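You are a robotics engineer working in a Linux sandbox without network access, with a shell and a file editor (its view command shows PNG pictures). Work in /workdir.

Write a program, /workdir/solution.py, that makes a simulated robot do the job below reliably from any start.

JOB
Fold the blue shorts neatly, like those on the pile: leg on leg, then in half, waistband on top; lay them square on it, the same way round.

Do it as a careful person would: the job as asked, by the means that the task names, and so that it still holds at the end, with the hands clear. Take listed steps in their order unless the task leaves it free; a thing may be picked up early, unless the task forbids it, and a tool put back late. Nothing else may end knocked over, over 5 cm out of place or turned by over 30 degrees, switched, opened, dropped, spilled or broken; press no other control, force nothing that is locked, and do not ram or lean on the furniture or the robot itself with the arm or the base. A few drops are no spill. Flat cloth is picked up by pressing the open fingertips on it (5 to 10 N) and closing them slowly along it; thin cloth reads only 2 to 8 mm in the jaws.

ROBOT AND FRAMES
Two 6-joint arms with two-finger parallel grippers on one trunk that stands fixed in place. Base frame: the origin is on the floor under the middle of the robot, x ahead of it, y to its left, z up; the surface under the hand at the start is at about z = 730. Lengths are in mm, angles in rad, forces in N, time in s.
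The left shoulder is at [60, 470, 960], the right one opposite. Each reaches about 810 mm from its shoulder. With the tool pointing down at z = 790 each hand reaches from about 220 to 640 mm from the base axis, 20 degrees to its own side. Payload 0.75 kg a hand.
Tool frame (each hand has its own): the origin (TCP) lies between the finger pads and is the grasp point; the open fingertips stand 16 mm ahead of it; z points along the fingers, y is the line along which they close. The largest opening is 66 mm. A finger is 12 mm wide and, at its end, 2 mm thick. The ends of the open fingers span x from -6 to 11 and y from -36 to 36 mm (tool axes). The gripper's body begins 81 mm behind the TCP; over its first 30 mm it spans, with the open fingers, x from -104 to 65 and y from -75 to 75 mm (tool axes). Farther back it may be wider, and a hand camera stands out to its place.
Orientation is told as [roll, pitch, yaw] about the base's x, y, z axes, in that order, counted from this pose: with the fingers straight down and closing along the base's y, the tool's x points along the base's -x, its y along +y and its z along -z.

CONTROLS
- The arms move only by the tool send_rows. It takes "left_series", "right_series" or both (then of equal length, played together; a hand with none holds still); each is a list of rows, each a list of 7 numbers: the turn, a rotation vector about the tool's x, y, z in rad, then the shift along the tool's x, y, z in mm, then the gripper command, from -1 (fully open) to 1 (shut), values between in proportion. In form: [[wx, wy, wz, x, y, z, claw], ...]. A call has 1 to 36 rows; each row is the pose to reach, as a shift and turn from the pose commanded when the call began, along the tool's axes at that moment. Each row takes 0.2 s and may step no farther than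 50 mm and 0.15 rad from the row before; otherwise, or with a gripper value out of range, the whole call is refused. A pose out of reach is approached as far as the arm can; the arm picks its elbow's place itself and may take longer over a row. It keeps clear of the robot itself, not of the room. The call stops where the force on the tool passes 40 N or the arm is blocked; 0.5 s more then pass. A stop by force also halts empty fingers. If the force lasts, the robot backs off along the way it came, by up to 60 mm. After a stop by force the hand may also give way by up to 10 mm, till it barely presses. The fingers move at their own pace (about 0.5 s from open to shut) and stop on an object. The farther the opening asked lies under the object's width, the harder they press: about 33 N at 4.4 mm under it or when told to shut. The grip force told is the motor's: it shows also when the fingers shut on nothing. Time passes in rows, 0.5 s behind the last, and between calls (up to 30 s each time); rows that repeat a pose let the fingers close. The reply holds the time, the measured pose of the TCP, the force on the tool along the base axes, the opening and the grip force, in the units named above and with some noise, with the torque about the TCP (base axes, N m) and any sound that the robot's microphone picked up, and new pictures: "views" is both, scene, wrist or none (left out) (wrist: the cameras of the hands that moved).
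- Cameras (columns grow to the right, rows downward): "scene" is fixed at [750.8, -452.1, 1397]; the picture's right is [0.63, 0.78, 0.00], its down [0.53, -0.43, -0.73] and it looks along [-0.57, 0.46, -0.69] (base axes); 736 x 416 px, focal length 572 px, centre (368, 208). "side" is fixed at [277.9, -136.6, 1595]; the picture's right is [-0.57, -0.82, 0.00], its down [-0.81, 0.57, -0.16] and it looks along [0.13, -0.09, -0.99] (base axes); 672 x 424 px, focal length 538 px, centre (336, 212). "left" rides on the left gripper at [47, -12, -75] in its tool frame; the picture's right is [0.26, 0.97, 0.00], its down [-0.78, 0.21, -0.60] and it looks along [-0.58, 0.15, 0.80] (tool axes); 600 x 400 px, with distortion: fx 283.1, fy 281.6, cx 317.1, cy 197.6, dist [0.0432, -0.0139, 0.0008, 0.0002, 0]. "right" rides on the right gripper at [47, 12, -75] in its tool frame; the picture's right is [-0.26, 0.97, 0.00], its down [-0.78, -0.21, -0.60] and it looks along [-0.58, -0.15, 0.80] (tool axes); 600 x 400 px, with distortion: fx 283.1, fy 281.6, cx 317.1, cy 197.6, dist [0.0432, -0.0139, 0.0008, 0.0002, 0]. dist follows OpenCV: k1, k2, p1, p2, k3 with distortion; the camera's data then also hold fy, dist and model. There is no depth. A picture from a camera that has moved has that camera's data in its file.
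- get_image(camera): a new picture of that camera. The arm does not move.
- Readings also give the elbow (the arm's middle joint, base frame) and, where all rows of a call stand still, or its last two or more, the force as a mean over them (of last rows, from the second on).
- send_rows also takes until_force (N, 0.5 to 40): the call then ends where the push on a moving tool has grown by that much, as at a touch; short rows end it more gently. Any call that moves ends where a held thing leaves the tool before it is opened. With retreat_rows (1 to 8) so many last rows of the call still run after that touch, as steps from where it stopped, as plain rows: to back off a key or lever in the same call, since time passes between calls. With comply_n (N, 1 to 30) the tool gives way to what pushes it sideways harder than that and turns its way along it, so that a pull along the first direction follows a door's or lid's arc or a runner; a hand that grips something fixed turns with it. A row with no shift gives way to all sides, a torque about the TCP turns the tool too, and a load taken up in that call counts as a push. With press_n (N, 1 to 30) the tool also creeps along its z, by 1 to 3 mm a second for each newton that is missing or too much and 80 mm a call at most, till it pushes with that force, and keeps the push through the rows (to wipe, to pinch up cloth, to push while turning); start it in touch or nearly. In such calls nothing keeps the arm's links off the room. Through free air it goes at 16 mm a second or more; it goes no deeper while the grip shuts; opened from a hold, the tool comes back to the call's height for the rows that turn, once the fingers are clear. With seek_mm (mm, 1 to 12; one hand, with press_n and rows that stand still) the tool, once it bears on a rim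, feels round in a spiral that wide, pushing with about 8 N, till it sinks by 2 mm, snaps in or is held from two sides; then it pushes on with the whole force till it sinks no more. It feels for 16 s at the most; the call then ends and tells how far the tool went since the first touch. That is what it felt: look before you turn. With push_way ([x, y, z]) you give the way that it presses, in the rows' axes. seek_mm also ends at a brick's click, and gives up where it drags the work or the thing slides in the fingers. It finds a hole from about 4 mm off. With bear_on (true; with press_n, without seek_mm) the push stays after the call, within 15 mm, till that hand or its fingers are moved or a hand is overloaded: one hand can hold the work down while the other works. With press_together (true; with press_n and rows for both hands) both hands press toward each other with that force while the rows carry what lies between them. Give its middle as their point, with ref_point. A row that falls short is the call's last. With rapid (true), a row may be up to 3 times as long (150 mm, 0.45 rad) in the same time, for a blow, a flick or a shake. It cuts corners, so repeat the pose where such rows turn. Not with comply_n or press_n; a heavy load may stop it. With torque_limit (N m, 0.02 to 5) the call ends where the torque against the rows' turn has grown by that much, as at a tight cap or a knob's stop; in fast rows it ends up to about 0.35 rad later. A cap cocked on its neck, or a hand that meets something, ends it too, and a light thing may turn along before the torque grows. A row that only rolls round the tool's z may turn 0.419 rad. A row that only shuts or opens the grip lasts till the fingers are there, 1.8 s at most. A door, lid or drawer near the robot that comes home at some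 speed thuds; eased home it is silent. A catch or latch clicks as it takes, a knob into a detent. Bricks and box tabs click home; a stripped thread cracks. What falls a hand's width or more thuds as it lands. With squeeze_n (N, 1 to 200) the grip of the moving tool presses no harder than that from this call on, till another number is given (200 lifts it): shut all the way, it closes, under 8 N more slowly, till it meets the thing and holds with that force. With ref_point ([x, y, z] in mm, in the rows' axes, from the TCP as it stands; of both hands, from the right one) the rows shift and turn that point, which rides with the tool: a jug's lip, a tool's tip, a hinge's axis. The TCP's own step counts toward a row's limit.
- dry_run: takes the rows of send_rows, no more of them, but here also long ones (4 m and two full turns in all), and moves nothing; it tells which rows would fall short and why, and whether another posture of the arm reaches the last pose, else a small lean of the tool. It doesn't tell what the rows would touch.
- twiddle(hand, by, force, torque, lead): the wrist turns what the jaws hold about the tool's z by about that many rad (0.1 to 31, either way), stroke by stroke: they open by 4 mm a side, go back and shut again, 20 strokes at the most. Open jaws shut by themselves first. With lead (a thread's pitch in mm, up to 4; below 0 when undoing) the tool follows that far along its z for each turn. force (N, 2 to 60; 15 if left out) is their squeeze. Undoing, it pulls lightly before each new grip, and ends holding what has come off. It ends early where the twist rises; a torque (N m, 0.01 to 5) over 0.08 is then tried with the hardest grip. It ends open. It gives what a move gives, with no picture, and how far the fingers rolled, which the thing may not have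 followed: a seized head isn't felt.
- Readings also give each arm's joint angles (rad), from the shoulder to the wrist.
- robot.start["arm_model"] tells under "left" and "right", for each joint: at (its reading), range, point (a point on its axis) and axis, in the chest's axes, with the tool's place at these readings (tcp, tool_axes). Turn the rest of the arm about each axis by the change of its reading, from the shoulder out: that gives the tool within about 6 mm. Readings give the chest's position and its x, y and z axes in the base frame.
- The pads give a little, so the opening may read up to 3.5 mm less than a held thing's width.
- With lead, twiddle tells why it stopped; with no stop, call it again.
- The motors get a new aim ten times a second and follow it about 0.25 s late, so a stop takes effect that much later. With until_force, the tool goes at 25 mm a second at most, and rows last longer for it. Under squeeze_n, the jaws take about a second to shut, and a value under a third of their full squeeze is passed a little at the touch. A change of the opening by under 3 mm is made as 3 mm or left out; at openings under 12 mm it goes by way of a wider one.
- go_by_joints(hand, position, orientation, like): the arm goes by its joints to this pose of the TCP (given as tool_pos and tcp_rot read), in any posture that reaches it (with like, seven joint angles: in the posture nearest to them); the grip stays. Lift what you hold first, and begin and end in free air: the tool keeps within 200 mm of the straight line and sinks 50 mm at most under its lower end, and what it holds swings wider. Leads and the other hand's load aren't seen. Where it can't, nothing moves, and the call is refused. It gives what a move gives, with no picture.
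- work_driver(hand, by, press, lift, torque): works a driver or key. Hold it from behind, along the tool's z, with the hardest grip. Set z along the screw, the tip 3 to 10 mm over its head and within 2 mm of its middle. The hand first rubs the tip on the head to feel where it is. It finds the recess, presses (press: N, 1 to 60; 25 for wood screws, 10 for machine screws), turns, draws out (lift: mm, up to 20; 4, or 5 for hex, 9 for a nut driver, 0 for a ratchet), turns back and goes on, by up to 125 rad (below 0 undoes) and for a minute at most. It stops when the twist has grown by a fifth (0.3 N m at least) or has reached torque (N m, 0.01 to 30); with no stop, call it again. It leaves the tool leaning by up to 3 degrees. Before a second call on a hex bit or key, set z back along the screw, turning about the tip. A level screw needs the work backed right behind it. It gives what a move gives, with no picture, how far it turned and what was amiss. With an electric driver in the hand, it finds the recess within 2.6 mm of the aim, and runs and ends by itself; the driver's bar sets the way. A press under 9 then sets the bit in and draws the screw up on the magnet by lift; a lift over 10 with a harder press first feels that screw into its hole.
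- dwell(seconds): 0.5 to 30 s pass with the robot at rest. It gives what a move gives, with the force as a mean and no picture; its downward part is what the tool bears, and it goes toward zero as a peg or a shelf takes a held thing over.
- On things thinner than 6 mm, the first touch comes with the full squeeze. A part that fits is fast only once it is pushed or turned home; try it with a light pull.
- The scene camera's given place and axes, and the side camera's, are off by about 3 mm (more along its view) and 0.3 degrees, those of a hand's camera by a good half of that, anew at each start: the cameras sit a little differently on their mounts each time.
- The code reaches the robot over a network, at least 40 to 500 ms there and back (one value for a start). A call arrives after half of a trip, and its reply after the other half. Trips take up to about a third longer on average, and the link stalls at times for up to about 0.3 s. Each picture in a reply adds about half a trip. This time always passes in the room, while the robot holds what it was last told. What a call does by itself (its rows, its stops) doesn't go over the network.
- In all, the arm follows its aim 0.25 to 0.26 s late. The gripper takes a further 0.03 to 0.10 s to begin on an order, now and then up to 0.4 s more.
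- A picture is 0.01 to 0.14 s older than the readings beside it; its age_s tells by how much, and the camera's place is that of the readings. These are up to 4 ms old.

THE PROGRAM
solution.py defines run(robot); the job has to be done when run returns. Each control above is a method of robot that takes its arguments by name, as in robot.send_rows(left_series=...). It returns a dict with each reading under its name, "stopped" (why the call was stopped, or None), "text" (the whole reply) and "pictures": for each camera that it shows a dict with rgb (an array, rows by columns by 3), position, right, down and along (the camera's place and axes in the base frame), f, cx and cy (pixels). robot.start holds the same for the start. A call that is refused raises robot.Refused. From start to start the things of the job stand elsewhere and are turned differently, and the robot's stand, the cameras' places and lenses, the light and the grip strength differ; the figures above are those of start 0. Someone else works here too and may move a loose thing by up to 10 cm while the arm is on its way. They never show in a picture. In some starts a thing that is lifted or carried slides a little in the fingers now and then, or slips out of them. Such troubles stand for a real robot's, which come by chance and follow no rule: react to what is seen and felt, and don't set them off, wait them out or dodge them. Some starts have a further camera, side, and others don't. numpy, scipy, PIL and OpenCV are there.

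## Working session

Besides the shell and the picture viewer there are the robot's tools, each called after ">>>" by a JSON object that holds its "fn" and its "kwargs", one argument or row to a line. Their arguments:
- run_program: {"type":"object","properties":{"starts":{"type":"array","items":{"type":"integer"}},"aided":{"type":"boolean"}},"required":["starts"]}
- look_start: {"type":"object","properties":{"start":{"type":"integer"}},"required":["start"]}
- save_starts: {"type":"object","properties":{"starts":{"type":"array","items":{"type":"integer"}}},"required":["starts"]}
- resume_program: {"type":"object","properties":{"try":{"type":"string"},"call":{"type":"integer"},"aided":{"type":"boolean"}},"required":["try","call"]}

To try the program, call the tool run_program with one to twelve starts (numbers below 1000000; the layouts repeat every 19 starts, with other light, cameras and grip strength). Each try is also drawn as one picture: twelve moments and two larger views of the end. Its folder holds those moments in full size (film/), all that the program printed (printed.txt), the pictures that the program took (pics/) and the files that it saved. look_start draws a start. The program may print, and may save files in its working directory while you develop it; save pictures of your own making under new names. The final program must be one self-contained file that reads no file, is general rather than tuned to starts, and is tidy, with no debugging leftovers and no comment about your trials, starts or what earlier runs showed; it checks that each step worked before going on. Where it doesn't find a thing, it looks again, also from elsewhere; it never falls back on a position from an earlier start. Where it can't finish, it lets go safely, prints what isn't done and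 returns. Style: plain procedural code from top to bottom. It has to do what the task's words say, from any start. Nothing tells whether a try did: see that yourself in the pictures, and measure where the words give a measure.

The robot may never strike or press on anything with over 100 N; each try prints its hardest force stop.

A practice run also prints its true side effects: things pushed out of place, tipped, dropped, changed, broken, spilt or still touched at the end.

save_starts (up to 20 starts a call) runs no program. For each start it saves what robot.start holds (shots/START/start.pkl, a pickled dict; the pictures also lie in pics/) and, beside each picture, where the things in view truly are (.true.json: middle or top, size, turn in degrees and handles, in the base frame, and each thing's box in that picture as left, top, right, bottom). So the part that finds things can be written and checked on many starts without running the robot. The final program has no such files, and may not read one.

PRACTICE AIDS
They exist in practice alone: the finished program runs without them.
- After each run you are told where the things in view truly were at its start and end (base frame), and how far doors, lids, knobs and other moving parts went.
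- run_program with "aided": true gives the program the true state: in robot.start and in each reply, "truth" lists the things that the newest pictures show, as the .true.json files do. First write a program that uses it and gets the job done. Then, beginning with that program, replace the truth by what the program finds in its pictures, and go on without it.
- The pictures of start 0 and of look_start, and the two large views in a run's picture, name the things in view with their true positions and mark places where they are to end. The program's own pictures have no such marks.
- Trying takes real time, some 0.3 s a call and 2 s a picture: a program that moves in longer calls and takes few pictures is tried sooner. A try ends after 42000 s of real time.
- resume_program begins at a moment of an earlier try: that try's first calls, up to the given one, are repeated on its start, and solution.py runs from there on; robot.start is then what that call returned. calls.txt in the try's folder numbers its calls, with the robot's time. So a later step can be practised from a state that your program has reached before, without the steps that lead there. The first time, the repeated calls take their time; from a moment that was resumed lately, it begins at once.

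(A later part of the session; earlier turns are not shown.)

```bash
cd /workdir && ls runs/021_start3 runs/021_start3/pics && cat runs/021_start3/log.txt | cut -c1-330
```

```text
runs/021_start3:
back.pkl
calls.txt
fetched.pkl
film
film.png
gripped.pkl
halved.pkl
held.pkl
laid.pkl
log.txt
pics
printed.txt
replies.pkl
solution.py
surveyed.pkl
turned.pkl

runs/021_start3/pics:
000_left.json
000_left.png
000_right.json
000_right.png
000_scene.json
000_scene.png
000_side.json
000_side.png
001_left.json
001_left.png
001_right.json
001_right.png
002_left.json
002_left.png
002_right.json
002_right.png
004_left.json
004_left.png
004_right.json
004_right.png
005_left.json
005_left.png
005_right.json
005_right.png
006_scene.json
006_scene.png
007_side.json
007_side.png
015_left.json
015_left.png
015_right.json
015_right.png
016_scene.json
016_scene.png
017_side.json
017_side.png
026_left.json
026_left.png
026_right.json
026_right.png
027_scene.json
027_scene.png
028_side.json
028_side.png
029_left.json
029_left.png
029_right.json
029_right.png
034_left.json
034_left.png
034_right.json
034_right.png
035_left.json
035_left.png
035_right.json
035_right.png
035_scene.json
035_scene.png
036_side.json
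036_side.png
037_left.json
037_left.png
037_right.json
037_right.png
037_scene.json
037_scene.png
038_side.json
038_side.png
043_left.json
043_left.png
043_right.json
043_right.png
044_scene.json
044_scene.png
045_side.json
045_side.png
053_left.json
053_left.png
053_right.json
053_right.png
054_scene.json
054_scene.png
055_side.json
055_side.png
056_right.json
056_right.png
057_scene.json
057_scene.png
058_side.json
058_side.png
067_right.json
067_right.png
068_scene.json
068_scene.png
069_side.json
069_side.png
070_left.json
070_left.png
070_right.json
070_right.png
076_left.json
076_left.png
076_right.json
076_right.png
077_left.json
077_left.png
077_right.json
077_right.png
077_scene.json
077_scene.png
078_side.json
078_side.png
079_left.json
079_left.png
079_right.json
079_right.png
079_scene.json
079_scene.png
080_side.json
080_side.png
083_left.json
083_left.png
083_right.json
083_right.png
083_scene.json
083_scene.png
084_side.json
084_side.png
086_side.json
086_side.png
088_left.json
088_left.png
088_right.json
088_right.png
088_scene.json
088_scene.png
089_left.json
089_left.png
089_right.json
089_right.png
090_scene.json
090_scene.png
091_side.json
091_side.png
093_right.json
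093_right.png
094_right.json
094_right.png
097_right.json
097_right.png
098_scene.json
098_scene.png
099_side.json
099_side.png
{'fetch_lead': 80, 'corner': (34, 9), 'sweep': 50, 'rises': (0, 0, 0, 0, 2, 20, 50, 85), 'taut': 6}
[1] hand_shots<survey t=1.6 real=9 | l [340 189 975] d=[ 0 -1 -5] tilt=1 roll=0.3 Fz=1.5 w=66.0/0 | r [ 340 -190  987] d=[0 0 7] tilt=1 roll=0.3 Fz=2.8 w=66.0/0
      T blue shorts [[190, 257, 736], [190, -377, 736], [670, -258, 737], [669, 135, 740]] neck [670 -60 732] top 748.0
      T folded red  [404.0, -567.0, 754.0] -1.0
      T folded grey [396.0, -566.0, 738.0] -4.0
[2] hand_shots<survey t=5.3 real=30 | l [557 230 982] d=[-3  0  2] tilt=17 roll=16.8 Fz=-2.1 w=66.0/0 | r [ 558 -231  983] d=[-2 -1  3] tilt=17 roll=-16.9 Fz=-2.7 w=66.0/0
[3] hand_shots<survey t=7.7 real=47 | l [ 432  250 1087] d=[  2   0 -13] tilt=2 roll=-1.2 Fz=-4.6 w=66.0/0 | r [ 434 -250 1088] d=[  4   0 -12] tilt=2 roll=0.9 Fz=-3.6 w=66.0/0
[4] hand_shots<survey t=10.0 real=58 | l [ 293  430 1098] d=[ 3  0 -2] tilt=12 roll=-5.7 Fz=2.6 w=66.0/0 | r [ 296 -428 1096] d=[ 6  2 -4] tilt=12 roll=5.4 Fz=2.1 w=66.0/0
survey [189.2 -59.2  -0.1] 0.46900840343832306 pile [ 399.9 -564.8] -1.1981129114542275
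KEEP surveyed after call 6
[7] hover<slide<turn_spread t=16.8 real=94 | l [600  53 753] d=[ 1  8 -1] tilt=31 roll=2.9 Fz=2.8 w=48.9/0 | r [ 321 -251  759] d=[ 3 -9  5] tilt=2 roll=-1.6 Fz=4.0 w=50.7/0
[8] settle<hover<slide<turn_spread t=17.9 real=101 | l [598  44 754] d=[-1 -1  0] tilt=31 roll=0.1 Fz=1.4 w=48.9/0 | r [ 320 -242  756] d=[2 0 2] tilt=1 roll=0.1 Fz=3.4 w=50.7/0
[9] touch<slide<turn_spread t=20.2 real=193 | l [606  38 738] d=[ 6 -7  0] tilt=33 roll=0.2 Fz=6.6 w=48.9/0 | r [ 321 -239  734] d=[ 3  3 -4] tilt=1 roll=0.8 Fz=12.3 w=49.8/0
      T blue shorts [[200, 257, 734], [193, -375, 735], [670, -261, 735], [677, 128, 740]] neck [673 -67 732] top 748.0
[10] slide<turn_spread t=24.2 real=513 | l [670 284 735] d=[  6 -19  -3] tilt=13 roll=-1.7 Fz=8.9 w=48.6/0 | r [ 661 -116  739] d=[-1 -9  1] tilt=38 roll=-0.3 Fz=3.5 w=50.1/0
      T blue shorts [[221, 172, 734], [659, -298, 734], [899, 87, 733], [662, 395, 739]] neck [787 246 732] top 747.0
[11] release<slide<turn_spread t=26.0 real=618 | l [660 296 784] d=[ -5  -7 -30] tilt=10 roll=-0.2 Fz=-3.1 w=48.9/0 | r [ 654 -118  790] d=[ -8 -11 -29] tilt=36 roll=-0.4 Fz=-3.1 w=49.8/0
      T blue shorts [[221, 171, 734], [661, -299, 732], [899, 107, 708], [656, 399, 740]] neck [786 256 732] top 747.0
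[12] hand_shots<look<turn_spread t=28.6 real=636 | l [ 446  270 1008] d=[  6 -10 -12] tilt=5 roll=1.5 Fz=1.4 w=66.0/0 | r [ 431 -279 1011] d=[-9  1 -9] tilt=5 roll=-1.6 Fz=0.6 w=63.9/0
goal [442.4 -61.7  44. ]
SEEN turned (array([437.6, -67.6,  43.1]), 'corners', [[5.0, 322.0], [5.0, -322.0], [456.0, -187.0], [478.0, 192.0]])
[15] hover<slide<turn_spread t=32.5 real=664 | l [374 205 758] d=[ 8 -9  4] tilt=2 roll=0.8 Fz=2.6 w=50.1/0 | r [589 -89 752] d=[ -4 -14  -2] tilt=44 roll=11.0 Fz=3.7 w=49.8/0
[16] settle<hover<slide<turn_spread t=33.5 real=671 | l [365 215 751] d=[-1  0 -3] tilt=0 roll=-0.2 Fz=0.5 w=50.1/0 | r [595 -78 753] d=[ 2 -3 -1] tilt=44 roll=12.5 Fz=2.7 w=49.8/0
[17] settle<hover<slide<turn_spread t=34.5 real=678 | l [365 215 751] d=[-1  0 -3] tilt=0 roll=-0.2 Fz=0.5 w=50.1/0 | r [594 -77 752] d=[ 1 -2 -2] tilt=44 roll=12.6 Fz=3.2 w=49.8/0
[18] touch<slide<turn_spread t=36.2 real=754 | l [367 213 732] d=[ 1 -1 -6] tilt=0 roll=0.4 Fz=12.0 w=50.1/0 | r [602 -71 745] d=[8 4 7] tilt=45 roll=12.9 Fz=9.9 w=49.8/0
      T blue shorts [[222, 171, 734], [658, -298, 734], [899, 107, 708], [656, 399, 740]] neck [786 256 732] top 747.0
[19] slide<turn_spread t=40.3 real=972 | l [ 330 -150  738] d=[7 3 0] tilt=27 roll=1.9 Fz=4.7 w=49.8/0 | r [ 706 -154  739] d=[ 6 11  1] tilt=42 roll=0.8 Fz=5.7 w=49.8/0
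      T blue shorts [[268, -282, 734], [896, -267, 732], [768, 205, 734], [376, 192, 740]] neck [571 200 732] top 747.0
[20] release<slide<turn_spread t=42.1 real=1058 | l [ 324 -141  784] d=[  0  12 -34] tilt=24 roll=1.8 Fz=-2.8 w=50.1/0 | r [ 698 -159  784] d=[ -2   6 -34] tilt=39 roll=1.0 Fz=-3.3 w=49.8/0
      T blue shorts [[268, -287, 733], [899, -267, 731], [768, 205, 734], [376, 192, 739]] neck [571 200 732] top 747.0
[21] hand_shots<look<turn_spread t=45.3 real=1082 | l [ 436  278 1007] d=[ -4  -2 -13] tilt=3 roll=1.5 Fz=-4.0 w=66.0/0 | r [ 443 -265 1008] d=[  3  15 -12] tilt=6 roll=-0.7 Fz=1.6 w=64.8/0
goal [ 589.6 -279.7   93. ]
SEEN turned (array([ 589.7, -276.1,   92.2]), 'corners', [[2.0, 322.0], [-3.0, -309.0], [474.0, -197.0], [476.0, 195.0]])
KEEP turned after call 23
[24] hover<grip_edges<fold_over t=48.8 real=1108 | l [380 174 763] d=[-2  0  7] tilt=2 roll=2.4 Fz=2.2 w=33.9/0 | r [ 291 -245  756] d=[ 9 15  0] tilt=4 roll=-3.3 Fz=2.7 w=34.2/0
edge right 13 [3.8 3.9 6.1]
edge left 67 [-1.4 -0.1  0.5]
[25] settle<grip_edges<fold_over t=49.9 real=1115 | l [379 178 756] d=[-3  4  0] tilt=2 roll=2.1 Fz=2.3 w=33.9/0 | r [ 278 -260  751] d=[ 0  0 -5] tilt=2 roll=-1.8 Fz=-2.2 w=34.2/0
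[26] settle<grip_edges<fold_over t=50.9 real=1119 | l [381 176 755] d=[-1  2 -1] tilt=2 roll=2.4 Fz=1.9 w=33.9/0 | r [ 274 -262  750] d=[-4 -2 -6] tilt=2 roll=-1.8 Fz=-3.7 w=34.2/0
[27] touch<grip_edges<fold_over t=52.7 real=1177 | l [385 172 732] d=[ 3 -2 -6] tilt=3 roll=3.1 Fz=11.2 w=33.9/0 | r [ 279 -258  732] d=[ 1  2 -6] tilt=3 roll=-3.2 Fz=20.6 w=34.2/0
      T blue shorts [[268, -286, 735], [899, -267, 731], [768, 205, 734], [381, 189, 740]] neck [570 200 732] top 742.0
[28] shut<grip_edges<fold_over t=53.7 real=1226 | l [387 170 733] d=[ 5 -4 -5] tilt=4 roll=3.5 Fz=11.2 w=7.5/30 | r [ 281 -255  733] d=[ 3  5 -5] tilt=4 roll=-3.6 Fz=10.6 w=2.7/30
      T blue shorts [[281, -272, 738], [899, -263, 730], [758, 205, 734], [384, 186, 741]] neck [561 198 732] top 750.0
KEEP gripped after call 28
[29] go<fold_over t=56.9 real=1333 | r [ 261 -256 1010] d=[-10   1   4] tilt=1 roll=0.0 Fz=-3.9 w=2.7/29 | l [314 185 903] d=[ 0 -2 -3] tilt=0 roll=0.2 Fz=-3.3 w=6.0/30
      T blue shorts [[263, -271, 1013], [714, -258, 734], [573, 196, 734], [313, 199, 910]] neck [377 198 734] top 1025.0
SEEN lower half (array([ 392.2, -279. ,   93.8]), 'corners', [[17.0, 128.0], [-0.0, -322.0], [462.0, -212.0], [482.0, 47.0]])
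POSE bottom [ 400.4 -285.    93.2] rest [[22.0, -181.0], [9.0, 2.0], [-9.0, -2.0], [8.0, -137.0]]
[31] go<fold_over t=60.9 real=1474 | r [ 588 -253  860] d=[-7  2  4] tilt=1 roll=0.4 Fz=-0.6 w=2.7/30 | l [487 184 805] d=[-1 -3 -1] tilt=0 roll=0.1 Fz=0.6 w=6.3/30
      T blue shorts [[591, -265, 865], [714, -258, 734], [573, 197, 734], [485, 198, 811]] neck [375 197 732] top 876.0
SEEN lower half (array([ 392.9, -278.8,   93.6]), 'corners', [[1.0, -199.0], [1.0, -322.0], [464.0, -210.0], [470.0, -122.0]])
POSE bottom [ 400.2 -284.4   93.2] rest [[9.0, -509.0], [9.0, 2.0], [-9.0, -2.0], [-3.0, -308.0]]
[33] go<fold_over t=63.1 real=1575 | r [ 666 -245  750] d=[-6  3  5] tilt=19 roll=-17.5 Fz=1.4 w=2.7/30 | l [527 186 744] d=[-3 -2 -1] tilt=0 roll=-0.3 Fz=2.4 w=6.3/30
      T blue shorts [[667, -257, 752], [715, -259, 732], [572, 197, 734], [525, 200, 751]] neck [375 193 732] top 763.0
[34] settle<fold_over t=64.1 real=1629 | l [527 186 744] d=[-3 -2 -1] tilt=0 roll=-0.3 Fz=1.2 w=6.3/30 | r [ 669 -248  745] d=[-2 -1  1] tilt=19 roll=-17.5 Fz=3.6 w=3.0/30
      T blue shorts [[670, -260, 748], [715, -261, 732], [572, 197, 734], [525, 200, 751]] neck [375 192 732] top 760.0
[35] release<fold_over t=66.3 real=1712 | l [575 192 802] d=[ -6   1 -28] tilt=2 roll=-1.8 Fz=-3.5 w=30.0/0 | r [ 714 -253  792] d=[ -7  -9 -37] tilt=27 roll=-24.9 Fz=-3.8 w=30.0/0
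      T blue shorts [[700, -263, 750], [716, -262, 732], [572, 197, 734], [545, 202, 746]] neck [375 191 734] top 754.0
[36] hand_shots<look<fold_over t=69.1 real=1732 | l [ 402  274 1009] d=[  2  -6 -11] tilt=5 roll=2.4 Fz=1.3 w=66.0/0 | r [ 401 -281 1010] d=[  1  -1 -10] tilt=5 roll=-2.1 Fz=0.3 w=66.0/0
SEEN halved (array([ 395.5, -286.4,   93.9]), 'corners', [[2.0, -305.0], [2.0, -321.0], [470.0, -209.0], [477.0, -183.0]])
KEEP halved after call 38
[39] hover<slide<turn_halved t=74.0 real=1753 | l [444 108 756] d=[ 0  0 -1] tilt=0 roll=0.1 Fz=2.1 w=50.1/0 | r [ 541 -186  758] d=[ 2 -5  1] tilt=0 roll=0.2 Fz=1.9 w=50.1/0
[40] settle<hover<slide<turn_halved t=75.0 real=1757 | l [444 107 756] d=[ 0  0 -1] tilt=0 roll=0.0 Fz=2.2 w=50.1/0 | r [ 540 -182  757] d=[ 2 -1  0] tilt=0 roll=-0.2 Fz=2.0 w=50.1/0
[41] touch<slide<turn_halved t=76.8 real=1823 | l [445 106 734] d=[ 2 -2 -7] tilt=0 roll=-0.4 Fz=9.7 w=50.1/0 | r [ 541 -181  735] d=[ 3  0 -6] tilt=0 roll=-0.4 Fz=9.7 w=50.1/0
      T blue shorts [[700, -263, 750], [716, -262, 732], [572, 197, 734], [545, 201, 747]] neck [375 189 735] top 756.0
[42] slide<turn_halved t=81.2 real=2063 | l [624 174 737] d=[ 2 -2 -4] tilt=14 roll=0.5 Fz=8.0 w=50.1/0 | r [334  99 737] d=[15  0 -4] tilt=11 roll=-1.4 Fz=8.9 w=49.8/0
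      T blue shorts [[242, -54, 751], [243, -78, 733], [713, 46, 734], [717, 71, 747]] neck [708 243 734] top 753.0
[43] release<slide<turn_halved t=83.1 real=2142 | l [613 179 783] d=[ -8   3 -33] tilt=11 roll=0.2 Fz=-4.3 w=50.1/0 | r [322  90 780] d=[  3  -9 -37] tilt=8 roll=-1.2 Fz=-2.7 w=50.1/0
      T blue shorts [[240, -59, 750], [241, -79, 732], [711, 46, 734], [714, 72, 748]] neck [708 243 733] top 753.0
[44] hand_shots<look<turn_halved t=85.7 real=2159 | l [ 377  322 1010] d=[ -3  -8 -10] tilt=5 roll=0.9 Fz=1.5 w=63.9/0 | r [ 381 -114 1003] d=[  1   6 -17] tilt=10 roll=-1.5 Fz=-0.4 w=63.9/0
SEEN turned back (array([233.8, 242.7,   0.7]), 'corners', [[3.0, -302.0], [3.0, -322.0], [475.0, -202.0], [478.0, -176.0]])
KEEP back after call 46
[47] hand_shots<look<look_at_pile<f t=89.7 real=2183 | r [ 282 -595 1080] d=[-8 10  0] tilt=3 roll=1.6 Fz=-2.8 w=63.9/0
home [ 400.7 -565.4] -1.1187342570768541
[50] hover<fetch_pile t=93.6 real=2208 | r [ 421 -481  785] d=[0 5 5] tilt=2 roll=-1.5 Fz=2.4 w=63.9/0
[51] settle<hover<fetch_pile t=94.6 real=2214 | r [ 417 -483  780] d=[-3  3  0] tilt=0 roll=0.4 Fz=1.0 w=63.9/0
[52] settle<hover<fetch_pile t=95.5 real=2217 | r [ 419 -486  779] d=[-2  0 -1] tilt=0 roll=0.4 Fz=1.9 w=63.9/0
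[53] touch<fetch_pile t=97.3 real=2233 | r [ 423 -487  761] d=[ 2 -1 -7] tilt=0 roll=-0.2 Fz=17.5 w=66.0/0
      T folded red  [404.0, -567.0, 753.0] -1.0
[54] fetch_pile t=101.3 real=2275 | r [ 423 -181  761] d=[ 12 -12  -7] tilt=1 roll=0.0 Fz=10.1 w=66.0/0
      T folded grey [400.0, -270.0, 738.0] -1.0
      T folded red  [408.0, -267.0, 753.0] 1.0
[55] release<fetch_pile t=103.1 real=2293 | r [ 410 -179  819] d=[ -1 -10 -23] tilt=3 roll=2.6 Fz=-3.8 w=66.0/0
      T folded red  [406.0, -268.0, 754.0] 3.0
      T folded grey [398.0, -270.0, 738.0] 0.0
[56] hand_shots<look<look_at_pile<f t=106.5 real=2313 | r [ 287 -288 1069] d=[ -3   1 -11] tilt=3 roll=-1.9 Fz=-3.6 w=66.0/0
fetched [ 403.  -264.3] 2.477968928203451 goal [ 400.3 -249.8]
KEEP fetched after call 58
GRIP ('left', 'right') edge 56 10 4 9 8
[59] hover<grip_edges<grip_fold_lin t=110.3 real=2340 | l [431 227 758] d=[-3  0 -1] tilt=4 roll=-4.5 Fz=2.3 w=54.9/0 | r [443 -32 754] d=[ 6 -9 -5] tilt=2 roll=2.3 Fz=2.0 w=57.0/0
edge right 31 [3.7 4.1 6.2]
edge left 35 [-2.6 -0.6 -0.1]
[60] settle<grip_edges<grip_fold_li t=111.5 real=2358 | l [434 225 759] d=[ 0 -1  0] tilt=4 roll=-4.1 Fz=0.9 w=54.9/0 | r [435 -31 738] d=[ -2  -4 -21] tilt=3 roll=2.7 Fz=-2.3 w=57.0/0
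[61] settle<grip_edges<grip_fold_li t=112.5 real=2383 | l [435 225 759] d=[ 1 -2  0] tilt=4 roll=-4.2 Fz=1.9 w=54.9/0 | r [436 -28 748] d=[ -1  -1 -11] tilt=4 roll=3.7 Fz=-3.5 w=57.0/0
[62] touch<grip_edges<grip_fold_lin t=114.2 real=2430 | l [436 224 732] d=[ 2 -2 -9] tilt=4 roll=-4.1 Fz=18.7 w=55.5/1 | r [441 -21 734] d=[ 4  6 -7] tilt=6 roll=5.4 Fz=5.2 w=57.0/0
      T blue shorts [[241, -59, 751], [241, -79, 732], [711, 46, 734], [715, 72, 748]] neck [708 243 734] top 754.0
[63] touch<grip_edges<grip_fold_lin t=115.4 real=2474 | r [443 -19 734] d=[ 6  8 -7] tilt=6 roll=5.8 Fz=12.0 w=57.6/1
[64] shut<grip_edges<grip_fold_line t=117.8 real=2590 | l [442 199 733] d=[ 8 -2 -8] tilt=5 roll=-4.7 Fz=12.5 w=4.2/30 | r [448   8 734] d=[12 10 -7] tilt=7 roll=6.3 Fz=10.5 w=4.5/30
      T blue shorts [[257, -58, 750], [267, -81, 732], [711, 47, 734], [714, 74, 748]] neck [705 244 733] top 761.0
KEEP held after call 64
tips {'left': array([207.6, -46.3]), 'right': array([ 211.8, -237.4])}
[65] go<fold_half t=119.7 real=2684 | l [430 201 846] d=[ -4  -1 -24] tilt=2 roll=1.2 Fz=-5.8 w=4.2/30 | r [437   7 831] d=[  0   2 -39] tilt=7 roll=5.0 Fz=-5.1 w=4.5/29
      T blue shorts [[289, -44, 750], [296, -68, 733], [661, 56, 734], [663, 84, 748]] neck [650 253 731] top 875.0
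[67] go<fold_half t=124.8 real=2964 | l [ 542 -152 1035] d=[  6  -6 -17] tilt=73 roll=-42.7 Fz=-2.5 w=4.2/30 | r [ 539 -330 1043] d=[-5 13 -5] tilt=3 roll=3.1 Fz=-5.8 w=4.5/30
      T blue shorts [[499, -404, 884], [523, -427, 890], [576, -310, 797], [627, -279, 808]] neck [ 592 -118  802] top 1064.0
[69] settle<fold_half t=126.2 real=3020 | l [ 535 -153 1018] d=[ -1  -7 -34] tilt=73 roll=-44.6 Fz=0.4 w=4.2/30 | r [ 544 -341 1047] d=[-1  2 -1] tilt=0 roll=0.2 Fz=-6.5 w=4.5/30
      T blue shorts [[528, -417, 889], [542, -439, 899], [544, -340, 800], [592, -309, 801]] neck [ 553 -150  780] top 1068.0
[70] settle<fold_half t=127.1 real=3053 | l [ 536 -148 1038] d=[  0  -2 -15] tilt=75 roll=-45.3 Fz=-0.6 w=4.2/30 | r [ 544 -343 1048] d=[ 0  0 -1] tilt=0 roll=-0.1 Fz=-6.7 w=4.5/30
      T blue shorts [[521, -410, 886], [535, -432, 893], [568, -319, 802], [613, -285, 810]] neck [ 565 -127  800] top 1068.0
[71] go<fold_half t=129.7 real=3160 | l [ 371 -149  908] d=[ 0  4 20] tilt=37 roll=-31.9 Fz=0.5 w=4.2/30 | r [ 384 -349  878] d=[ 2  1 -7] tilt=1 roll=-0.8 Fz=-1.2 w=4.5/30
      T blue shorts [[412, -386, 763], [434, -411, 764], [568, -297, 735], [588, -257, 743]] neck [ 547 -105  742] top 928.0
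[73] go<fold_half t=131.8 real=3275 | l [ 278 -152  809] d=[ 3  6 27] tilt=25 roll=-23.6 Fz=0.2 w=4.2/30 | r [ 298 -352  787] d=[11  2  5] tilt=2 roll=-0.5 Fz=2.9 w=4.5/30
      T blue shorts [[411, -385, 763], [431, -409, 764], [561, -291, 766], [559, -254, 781]] neck [532 -97 762] top 832.0
[75] settle<fold_half t=132.9 real=3343 | l [ 275 -154  784] d=[0 3 2] tilt=20 roll=-19.3 Fz=-0.1 w=3.9/30 | r [ 288 -354  782] d=[0 0 0] tilt=0 roll=-0.3 Fz=2.5 w=4.5/30
      T blue shorts [[410, -385, 763], [429, -410, 764], [556, -295, 768], [553, -263, 781]] neck [ 532 -100  765] top 808.0
[76] release<fold_half t=134.7 real=3420 | l [ 272 -150  837] d=[ -3   8 -30] tilt=19 roll=-17.8 Fz=-3.6 w=35.7/0 | r [ 279 -357  855] d=[ -9  -3 -12] tilt=2 roll=-1.0 Fz=-5.1 w=36.0/0
      T blue shorts [[411, -385, 763], [430, -410, 764], [557, -295, 767], [553, -263, 781]] neck [ 532 -100  764] top 801.0
[77] hand_shots<look<fold_half t=137.7 real=3450 | l [ 373   26 1025] d=[ -7  -4 -15] tilt=11 roll=0.8 Fz=-1.8 w=66.0/0 | r [ 291 -330 1074] d=[-9  0 -6] tilt=1 roll=-0.0 Fz=-3.9 w=66.0/0
SEEN pile (array([ 257.3, -111.9,    2.5]), 'corners', [[142.0, -279.0], [160.0, -305.0], [292.0, -196.0], [289.0, -164.0]])
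SEEN packet (array([ 225.2, -118.9,    6.4]), 'corners', [[155.0, -285.0], [171.0, -312.0], [310.0, -212.0], [310.0, -180.0]])
KEEP laid after call 79
[80] return_pile t=141.9 real=3473 | r [401 -83 736] d=[ -2 -11  -3] tilt=22 roll=2.3 Fz=1.9 w=66.0/0
[81] settle<return_pile t=142.9 real=3479 | r [404 -72 737] d=[ 1  0 -2] tilt=21 roll=-0.0 Fz=2.6 w=66.0/0
[82] return_pile t=147.2 real=3562 | r [ 410 -395  733] d=[-2  8 -4] tilt=27 roll=-0.8 Fz=4.7 w=66.0/0
      T blue shorts [[417, -683, 763], [436, -708, 764], [564, -596, 768], [561, -563, 782]] neck [ 543 -400  764] top 800.0
      T folded grey [406.0, -569.0, 738.0] -1.0
      T folded red  [414.0, -567.0, 754.0] 2.0
[83] return_pile t=148.8 real=3583 | r [ 404 -351  883] d=[ -9   2 -17] tilt=28 roll=0.7 Fz=-3.9 w=66.0/0
[84] hand_shots<look<look_at_pile<r t=152.2 real=3601 | r [ 284 -591 1071] d=[-6 14 -9] tilt=4 roll=3.3 Fz=-2.9 w=66.0/0
SEEN home (array([ 264.8, -404.2,   -1.1]), 'corners', [[158.0, -276.0], [177.0, -300.0], [303.0, -186.0], [299.0, -153.0]])
SEEN end (array([ 232.8, -416. ,    5.7]), 'corners', [[157.0, -284.0], [173.0, -311.0], [312.0, -212.0], [312.0, -179.0]])
```

```bash
cd /workdir && cat dev/top.py dev/sheet.py dev/mock.py dev/build.py; nproc; free -g
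```

```text
# top views: python dev/top.py out.png cols x0 x1 y0 y1 scale z files...
import sys, numpy as np, cv2, os
sys.path.insert(0,'/workdir/dev'); import ortho as O
out=sys.argv[1]; cols=int(sys.argv[2]); x0,x1,y0,y1,s,z=map(float,sys.argv[3:9]); ims=[]
for f in sys.argv[9:]:
    im=O.grid(O.ortho(O.load(f),z,(x0,x1),(y0,y1),s),(x0,x1),(y0,y1),s,100)[...,::-1].copy()
    im=np.clip(im*1.35,0,255).astype('u1')
    cv2.putText(im,f.split('/')[1]+' '+os.path.basename(f)[:-4],(30,im.shape[0]-8),0,0.45,(255,255,255),1); ims.append(im)
while len(ims)%cols: ims.append(np.zeros_like(ims[0]))
cv2.imwrite(out,np.vstack([np.hstack(ims[k:k+cols]) for k in range(0,len(ims),cols)]))
import sys, cv2, numpy as np, os
out=sys.argv[1]; cols=int(sys.argv[2]); W=int(sys.argv[3]); ims=[]
for f in sys.argv[4:]:
    im=cv2.imread(f)
    H=int(W*0.64); s=min(W/im.shape[1],H/im.shape[0])
    im=cv2.resize(im,None,fx=s,fy=s,interpolation=cv2.INTER_AREA if s<1 else cv2.INTER_CUBIC)
    c=np.zeros((H,W,3),'u1'); c[:im.shape[0],:im.shape[1]]=im[:H,:W]
    cv2.putText(c,os.path.basename(f)[:-4],(5,18),0,0.6,(0,255,255),2); ims.append(c)
while len(ims)%cols: ims.append(np.zeros_like(ims[0]))
cv2.imwrite(out,np.vstack([np.hstack(ims[k:k+cols]) for k in range(0,len(ims),cols)]))
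# kinematic stand-in: checks row limits, reach and exceptions only
import sys, pickle, numpy as np, importlib.util, os
os.chdir('/tmp'); open('log.txt','w')
sp=importlib.util.spec_from_file_location('s','/workdir/solution.py'); S=importlib.util.module_from_spec(sp); sp.loader.exec_module(S)
from scipy.spatial.transform import Rotation as R
SEEN=set(); np.seterr(all='ignore')
class Bot:
    class Refused(Exception): pass
    def __init__(s,k):
        s.start=pickle.load(open(f'/workdir/shots/{k}/start.pkl','rb')); s.r=dict(s.start); s.t=0
        s.p={h:(np.array(s.start[h+'_tool_pos']),R.from_euler('xyz',s.start[h+'_tcp_rot']).as_matrix()@S.FINGERS_DOWN) for h in S.HANDS}
    def get_image(s,camera): return {}
    def send_rows(s,views=None,**k):
        r=dict(s.r)
        for h in S.HANDS:
            rows=k.get(h+'_series')
            if not rows: continue
            assert len(rows)<=36; p,Q=s.p[h]; prev=np.zeros(7)
            for w in np.array(rows):
                assert np.linalg.norm(w[3:6]-prev[3:6])<=50,(h,w,prev); assert (R.from_rotvec(w[:3])*R.from_rotvec(prev[:3]).inv()).magnitude()<=.15,(h,w,prev); prev=w
                p2,Q2=p+Q@w[3:6],Q@R.from_rotvec(w[:3]).as_matrix(); tip=p2+16*Q2[:,2]; m=S.spare_reach(h,tip,Q2)
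                yaw=(np.arctan2(-Q2[1,0],-Q2[0,0])-S.bearing(h,tip)+np.pi)%(2*np.pi)-np.pi
                if m<3 or abs(yaw)>2.85: (S.DBG['n'],h) in SEEN or SEEN.add((S.DBG['n'],h)) or print('  reach',h,tip.round(),round(m),round(yaw,2),'call',S.DBG['n']+1)
            s.p[h]=(p2,Q2); r[h+'_tool_pos']=p2.tolist(); r[h+'_tcp_rot']=R.from_matrix(Q2@S.FINGERS_DOWN).as_euler('xyz').tolist(); r[h+'_grip_width']=max(6,33*(1-w[6])); r[h+'_force']=[0,0,9]; n=len(rows)
        tips=[s.p[h][0] for h in S.HANDS]
        if np.linalg.norm(tips[0]-tips[1])<235: print('  close',tips[0].round(),tips[1].round(),'call',S.DBG['n']+1)
        s.t+=0.2*n+0.9; r['t']=s.t; s.r=r; return r
PILES={0:(492,-614,4),1:(361,-463,-3),2:(383,-641,0),3:(404,-567,-1),4:(373,-480,2),5:(383,-555,-1),6:(362,-573,0),7:(412,-569,-10),8:(382,-509,4),9:(406,-462,3),12:(453,-583,-1),13:(397,-630,-9),14:(451,-621,-8),15:(398,-656,-1),16:(431,-660,3),18:(396,-591,-10)}
def fake(S,k):
    import json
    T=[t for t in json.load(open(f'/workdir/shots/{k}/pics/000_side.true.json'))['things'] if t['name']=='blue shorts'][0]; c=np.array(T['own_corners'])[:,:2]
    cur={'p':np.r_[(c[0]+c[1])/2,0]}; x,y,a=PILES[k]; pile=S.placed((139,-158.5),(x,y),np.radians(a))
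    def survey(robot): S.state['cast']={c:(0,0) for c in S.state['cameras']}; return cur['p'],pile
    S.survey=survey; S.look=lambda robot,*p:[S.hand_shots(robot,q) for q in p]
    S.find=lambda v,c,o,z,g:g; S.lower_half=lambda g,*a:g; S.last_views=lambda:[]; S.refine=lambda p,o,g,*a,**k:g; S.edge_points=lambda *a:None
    S.truth=lambda:S.world(cur['p'],[(0,317),(0,-317),(480,-197),(480,197)])
k=int(sys.argv[1]); fake(S,k); b=Bot(k); S.run(b); print(k,'ok',round(b.t),S.DBG['n'],[l for l in open('log.txt') if 'FAILED' in l])
import sys, pickle
K={tuple(round(v) for v in pickle.load(open(f'/workdir/shots/{i}/start.pkl','rb'))['left_tool_pos']):i for i in range(19)}
s=''.join(open(f).read() for f in sys.argv[1:]).replace('{KEYS}',repr(K))
open('/workdir/solution.py','w').write(s); compile(s,'s','exec')
2
               total        used        free      shared  buff/cache   available
Mem:               3           0           3           0           0           3
Swap:              0           0           0
```

```bash
cd /workdir && R=runs/021_start3/pics && python dev/top.py pics/s.png 3 150 700 -520 50 1.1 765 $R/069_side.png $R/091_side.png $R/090_scene.png $R/089_left.png $R/089_right.png $R/086_side.png
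```

```text
(no output)
```

View /workdir/pics/s.png

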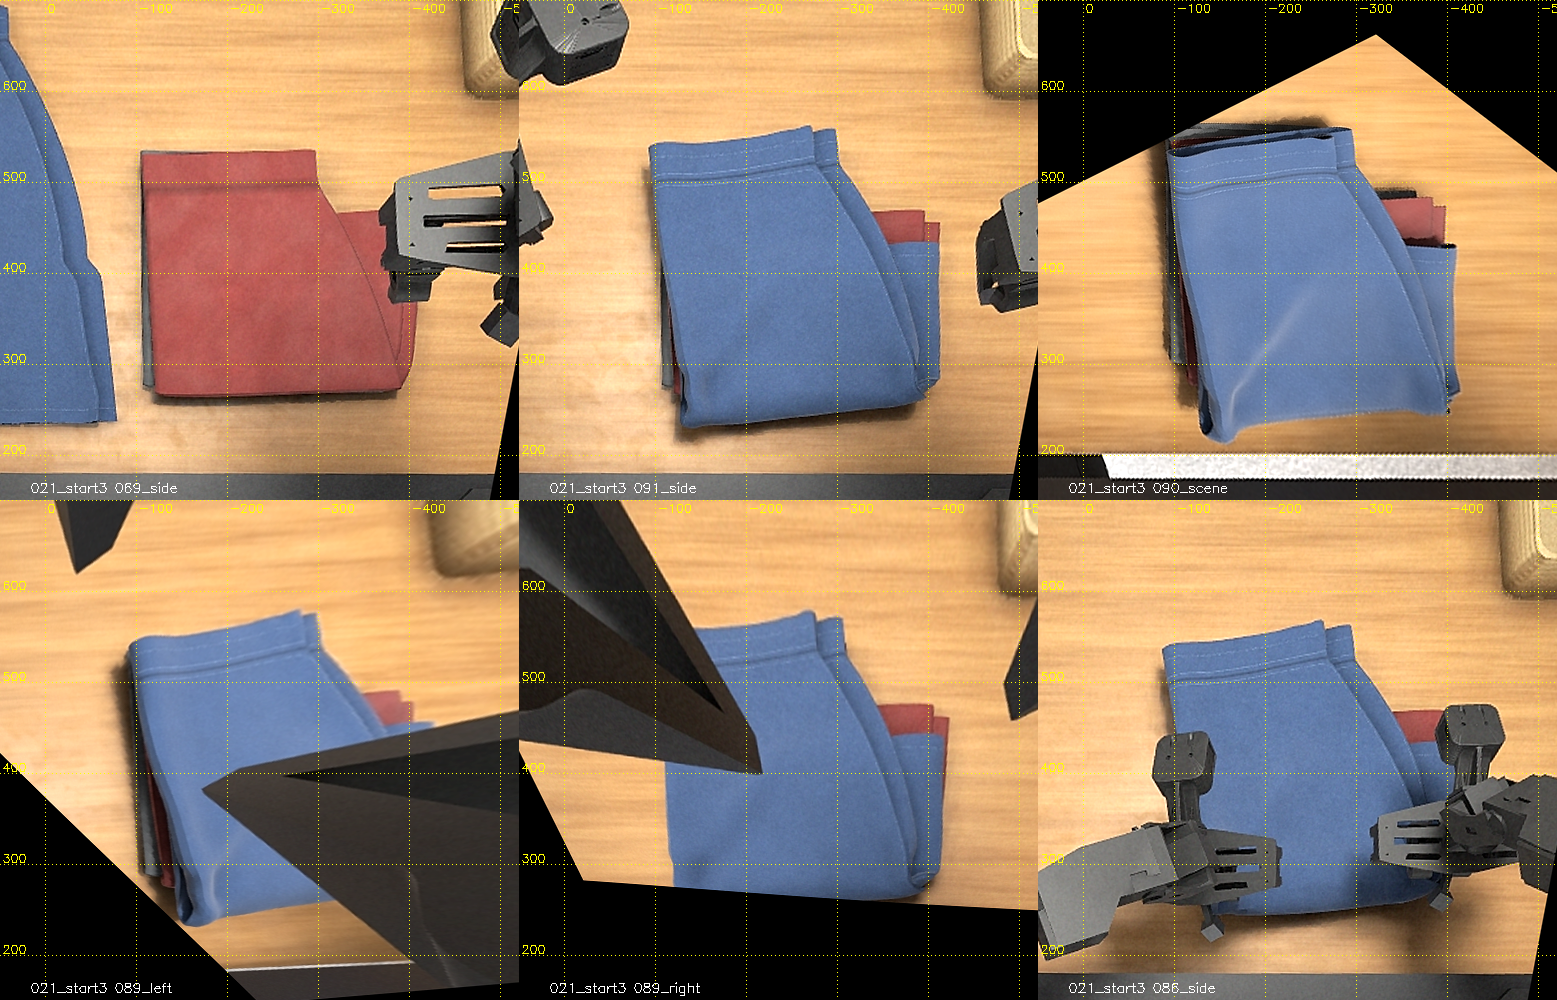

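View /workdir/runs/021_start3/film.png

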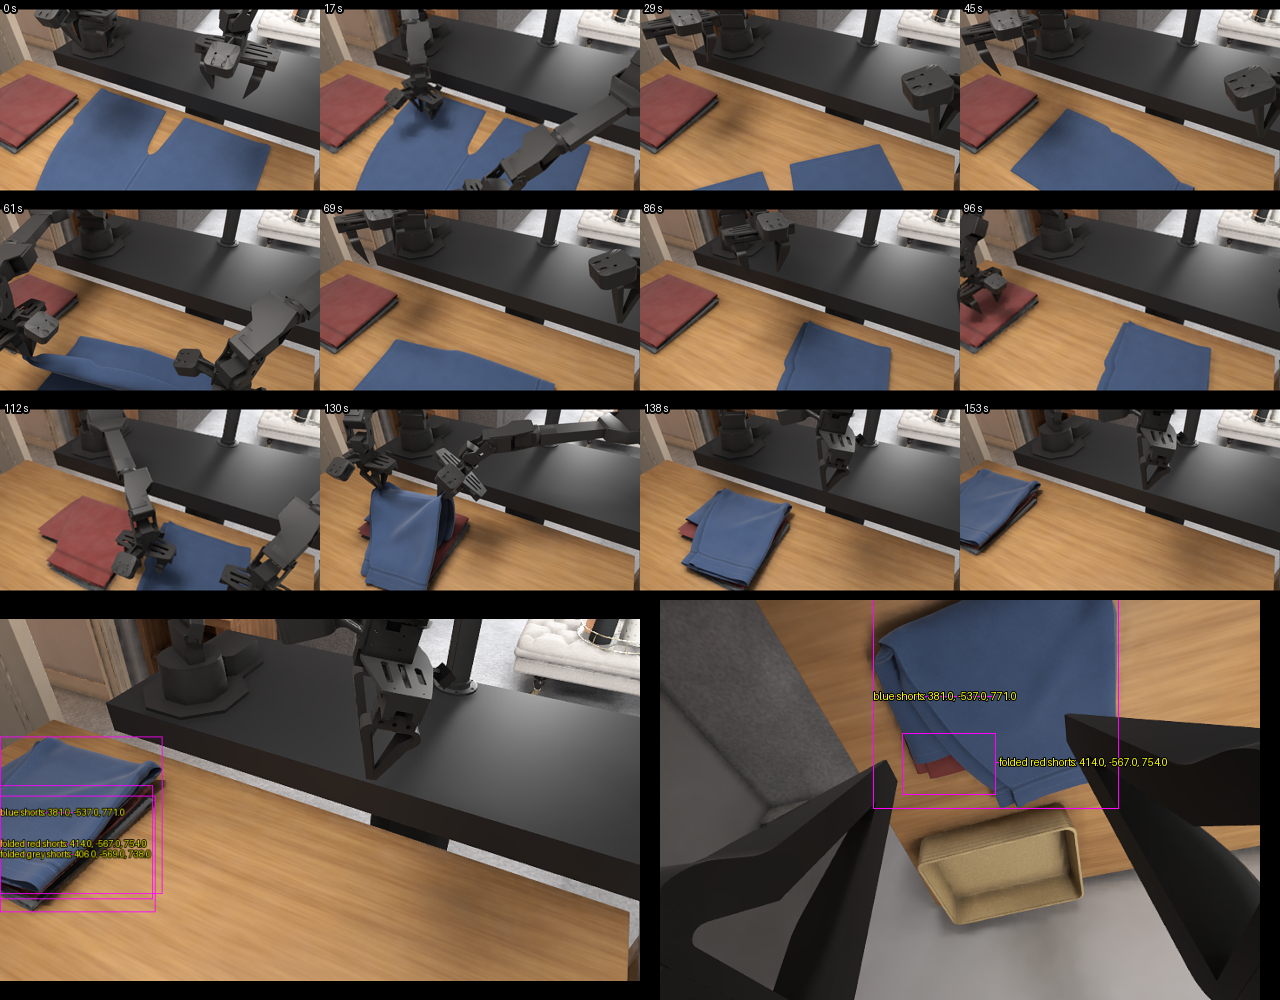

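```bash
cd /workdir && for k in 0 15 14; do echo == $k; tail -n 12 runs/021_start$k/log.txt | cut -c1-420; done; for k in 4 8; do echo == $k; tail -n 12 runs/021_start$k/log.txt | cut -c1-420; done
```

```text
== 0
survey [ 243.5 -112.2    0.1] 0.5838523829595865 pile [ 495.2 -613.9] 4.611917383116986
KEEP surveyed after call 6
[7] hover<slide<turn_spread t=20.3 real=115 | l [607  33 769] d=[-3  5 15] tilt=41 roll=-0.6 Fz=1.9 w=51.1/0 | r [ 380 -293  757] d=[-3  4  3] tilt=2 roll=1.6 Fz=3.2 w=51.1/0
      T folded grey [485.0, -614.0, 738.0] 1.0
[8] settle<hover<slide<turn_spread t=21.6 real=122 | l [611  27 758] d=[ 1 -1  4] tilt=40 roll=0.2 Fz=1.9 w=51.1/0 | r [ 379 -297  753] d=[-4  0 -1] tilt=0 roll=0.2 Fz=2.5 w=51.1/0
[9] settle<hover<slide<turn_spread t=22.8 real=129 | l [611  27 758] d=[ 1 -2  4] tilt=40 roll=0.3 Fz=2.6 w=51.1/0 | r [ 384 -297  753] d=[ 0  0 -1] tilt=0 roll=0.1 Fz=2.2 w=51.1/0
[10] touch<slide<turn_spread t=25.4 real=269 | l [617  20 742] d=[ 8 -9  4] tilt=41 roll=0.1 Fz=6.9 w=48.2/1 | r [ 385 -296  730] d=[ 1  1 -8] tilt=0 roll=0.3 Fz=11.2 w=48.2/1
      T blue shorts [[250, 208, 734], [244, -425, 735], [720, -310, 735], [722, 78, 740]] neck [ 722 -115  732] top 748.0
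[11] slide<turn_spread t=28.3 real=523 | l [640 115 740] d=[  32 -131    2] tilt=25 roll=-0.4 Fz=8.5 w=50.4/0 | r [ 541 -254  728] d=[-131 -100  -10] tilt=1 roll=-0.7 Fz=9.0 w=50.4/0
      T blue shorts [[234, 179, 734], [449, -421, 734], [834, -174, 735], [723, 203, 739]] neck [779  17 732] top 747.0
      TEXT left hand out of reach, approached as far as the arm can: row 8 (row 8: joint 2 at its end (1 is at the shoulder); short by 4.0 mm and 0.017 rad)
FAILED a move ended early: out of reach
== 15
      T folded grey [389.0, -656.0, 738.0] -3.0
survey [ 188.4 -108.    -0.4] 0.6153911831515418 pile [ 388.8 -654.1] -1.0649248584957962
KEEP surveyed after call 6
[7] hover<slide<turn_spread t=19.3 real=111 | l [577  -1 747] d=[-11  -4  -7] tilt=42 roll=-1.0 Fz=2.9 w=49.0/0 | r [ 329 -297  759] d=[ 2 -3  5] tilt=1 roll=0.2 Fz=3.6 w=51.0/0
[8] settle<hover<slide<turn_spread t=20.5 real=118 | l [587   1 753] d=[-1 -2 -1] tilt=40 roll=0.1 Fz=2.6 w=49.0/0 | r [ 325 -297  754] d=[-2 -3  0] tilt=1 roll=-0.4 Fz=3.3 w=51.0/0
[9] settle<hover<slide<turn_spread t=21.7 real=124 | l [587   1 753] d=[-1 -2 -1] tilt=40 roll=0.0 Fz=1.0 w=49.0/0 | r [ 327 -294  753] d=[ 0  0 -1] tilt=0 roll=-0.0 Fz=1.7 w=51.0/0
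[10] touch<slide<turn_spread t=24.2 real=240 | l [594  -5 735] d=[ 5 -8 -3] tilt=41 roll=-0.0 Fz=5.6 w=49.0/0 | r [ 328 -292  731] d=[ 1  2 -7] tilt=0 roll=0.2 Fz=13.1 w=50.2/0
      T blue shorts [[198, 207, 734], [191, -426, 735], [670, -310, 735], [675, 78, 740]] neck [ 672 -116  732] top 748.0
[11] slide<turn_spread t=27.0 real=469 | l [660 126 732] d=[  10 -128   -6] tilt=29 roll=-0.1 Fz=6.5 w=49.2/0 | r [ 557 -238  731] d=[-115  -88   -7] tilt=0 roll=0.5 Fz=7.0 w=50.2/0
      T blue shorts [[213, 164, 735], [491, -415, 734], [845, -134, 735], [702, 231, 740]] neck [774  52 732] top 748.0
      TEXT left hand out of reach, approached as far as the arm can: row 10 (row 10: joint 2 at its end (1 is at the shoulder); short by 15.0 mm and 0.052 rad)
FAILED a move ended early: out of reach
== 14
      T folded grey [445.0, -614.0, 738.0] -10.0
survey [260.5 -46.2  -2.4] 0.4991203515047245 pile [ 452.  -616.5] -7.828551993005336
KEEP surveyed after call 6
[7] hover<slide<turn_spread t=21.1 real=126 | l [635  60 759] d=[-3 -7  5] tilt=41 roll=2.1 Fz=3.1 w=49.0/0 | r [ 381 -236  762] d=[-1 -2  8] tilt=0 roll=0.4 Fz=3.5 w=50.7/0
[8] settle<hover<slide<turn_spread t=22.3 real=134 | l [638  65 755] d=[-1 -2  1] tilt=40 roll=0.2 Fz=2.7 w=49.0/0 | r [ 380 -237  755] d=[-2 -3  1] tilt=1 roll=-0.6 Fz=2.8 w=50.7/0
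[9] settle<hover<slide<turn_spread t=23.6 real=141 | l [638  65 755] d=[-1 -2  1] tilt=40 roll=0.2 Fz=2.9 w=49.0/0 | r [ 382 -234  755] d=[0 0 1] tilt=0 roll=-0.1 Fz=2.4 w=50.7/0
[10] touch<slide<turn_spread t=26.4 real=284 | l [644  60 739] d=[ 6 -7  1] tilt=41 roll=0.2 Fz=5.7 w=49.0/0 | r [ 385 -232  732] d=[ 3  2 -6] tilt=1 roll=0.5 Fz=13.8 w=48.3/1
      T blue shorts [[281, 268, 735], [249, -363, 736], [730, -269, 736], [750, 120, 740]] neck [740 -74 732] top 748.0
[11] slide<turn_spread t=29.5 real=540 | l [666 157 737] d=[  45 -137   -1] tilt=25 roll=-1.0 Fz=8.5 w=48.5/0 | r [ 536 -197  732] d=[-127  -90   -6] tilt=1 roll=0.5 Fz=8.4 w=50.5/0
      T blue shorts [[261, 248, 734], [454, -366, 734], [843, -135, 735], [747, 246, 739]] neck [796  58 732] top 747.0
      TEXT left hand out of reach, approached as far as the arm can: row 8 (row 8: joint 2 at its end (1 is at the shoulder); short by 8.0 mm and 0.035 rad)
FAILED a move ended early: out of reach
== 4
[42] hand_shots<look<turn_halved t=102.7 real=2581 | l [ 384  323 1014] d=[ 4 -7 -6] tilt=6 roll=0.9 Fz=1.9 w=63.8/0 | r [ 382 -114 1009] d=[  2   6 -11] tilt=11 roll=-1.4 Fz=0.6 w=64.2/0
SEEN turned back (array([230.9, 242.3,   2. ]), 'corners', [[-4.0, -306.0], [6.0, -325.0], [455.0, -214.0], [475.0, -179.0]])
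KEEP back after call 44
[45] hand_shots<look<look_at_pile<f t=107.7 real=2604 | r [ 286 -518 1081] d=[-4  1  1] tilt=2 roll=0.6 Fz=-2.2 w=64.2/0
home [ 372.2 -478.6] 2.2445944186914737
[48] hover<fetch_pile t=111.7 real=2627 | r [ 384 -476  789] d=[4 2 9] tilt=1 roll=0.6 Fz=3.1 w=64.2/0
[49] settle<hover<fetch_pile t=113.0 real=2632 | r [ 380 -477  781] d=[0 1 1] tilt=0 roll=0.4 Fz=2.6 w=64.2/0
[50] touch<fetch_pile t=115.0 real=2641 | r [ 382 -478  760] d=[ 1  1 -8] tilt=1 roll=0.2 Fz=9.3 w=64.2/0
      T folded red  [373.0, -480.0, 753.0] 2.0
[51] fetch_pile t=115.9 real=2649 STOP=stopped in row 1 (right hand): the force on the tool passed its limit at 40 N (the readings are from after the stop); the commanded pose is now the measured one | r [ 382 -477  761] d=[ -27 -228   -7] tilt=1 roll=0.1 Fz=0.6 w=64.2/0
      TEXT stops so far: 1, the hardest at 40 N | stopped in row 1 (right hand): the force on the tool passed its limit at 40 N (the readings are from after the stop); the commanded pose is now the measured one
FAILED a move ended early: stopped in row 1 (right hand): the force on the tool passed its limit at 40 N (the readings are from after the stop); the commanded pose is now the measured one
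== 8
[52] hand_shots<look<turn_halved t=102.2 real=2645 | l [ 375  320 1010] d=[ -5 -10 -10] tilt=6 roll=-0.0 Fz=0.5 w=65.9/0 | r [ 374 -110 1007] d=[ -6  10 -13] tilt=10 roll=-0.9 Fz=1.8 w=64.0/0
SEEN turned back (array([231.9, 241.3,   0.9]), 'corners', [[-3.0, -283.0], [-4.0, -317.0], [475.0, -207.0], [472.0, -184.0]])
KEEP back after call 54
[55] hand_shots<look<look_at_pile<f t=106.2 real=2678 | r [ 285 -540 1080] d=[-5  7  0] tilt=1 roll=0.4 Fz=-5.5 w=64.0/0
home [ 381. -506.] 4.090265367105961
[58] hover<fetch_pile t=109.4 real=2699 | r [ 387 -462  784] d=[6 4 4] tilt=1 roll=0.1 Fz=3.4 w=64.0/0
[59] settle<hover<fetch_pile t=110.5 real=2702 | r [ 383 -463  781] d=[2 3 1] tilt=0 roll=-0.3 Fz=2.0 w=64.0/0
[60] settle<hover<fetch_pile t=111.6 real=2706 | r [ 379 -467  780] d=[-2 -1  0] tilt=0 roll=0.2 Fz=1.1 w=64.0/0
[61] touch<fetch_pile t=113.5 real=2724 STOP=stopped in row 6 (right hand): the force on the tool passed its limit at 40 N (the readings are from after the stop); the commanded pose is now the measured one | r [ 380 -467  762] d=[-1 -1 -6] tilt=0 roll=0.0 Fz=0.9 w=64.0/0
      T folded red  [382.0, -509.0, 753.0] 4.0
      TEXT stops so far: 1, the hardest at 40 N | stopped in row 6 (right hand): the force on the tool passed its limit at 40 N (the readings are from after the stop); the commanded pose is now the measured one
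FAILED a move ended early: stopped in row 6 (right hand): the force on the tool passed its limit at 40 N (the readings are from after the stop); the commanded pose is now the measured one
```

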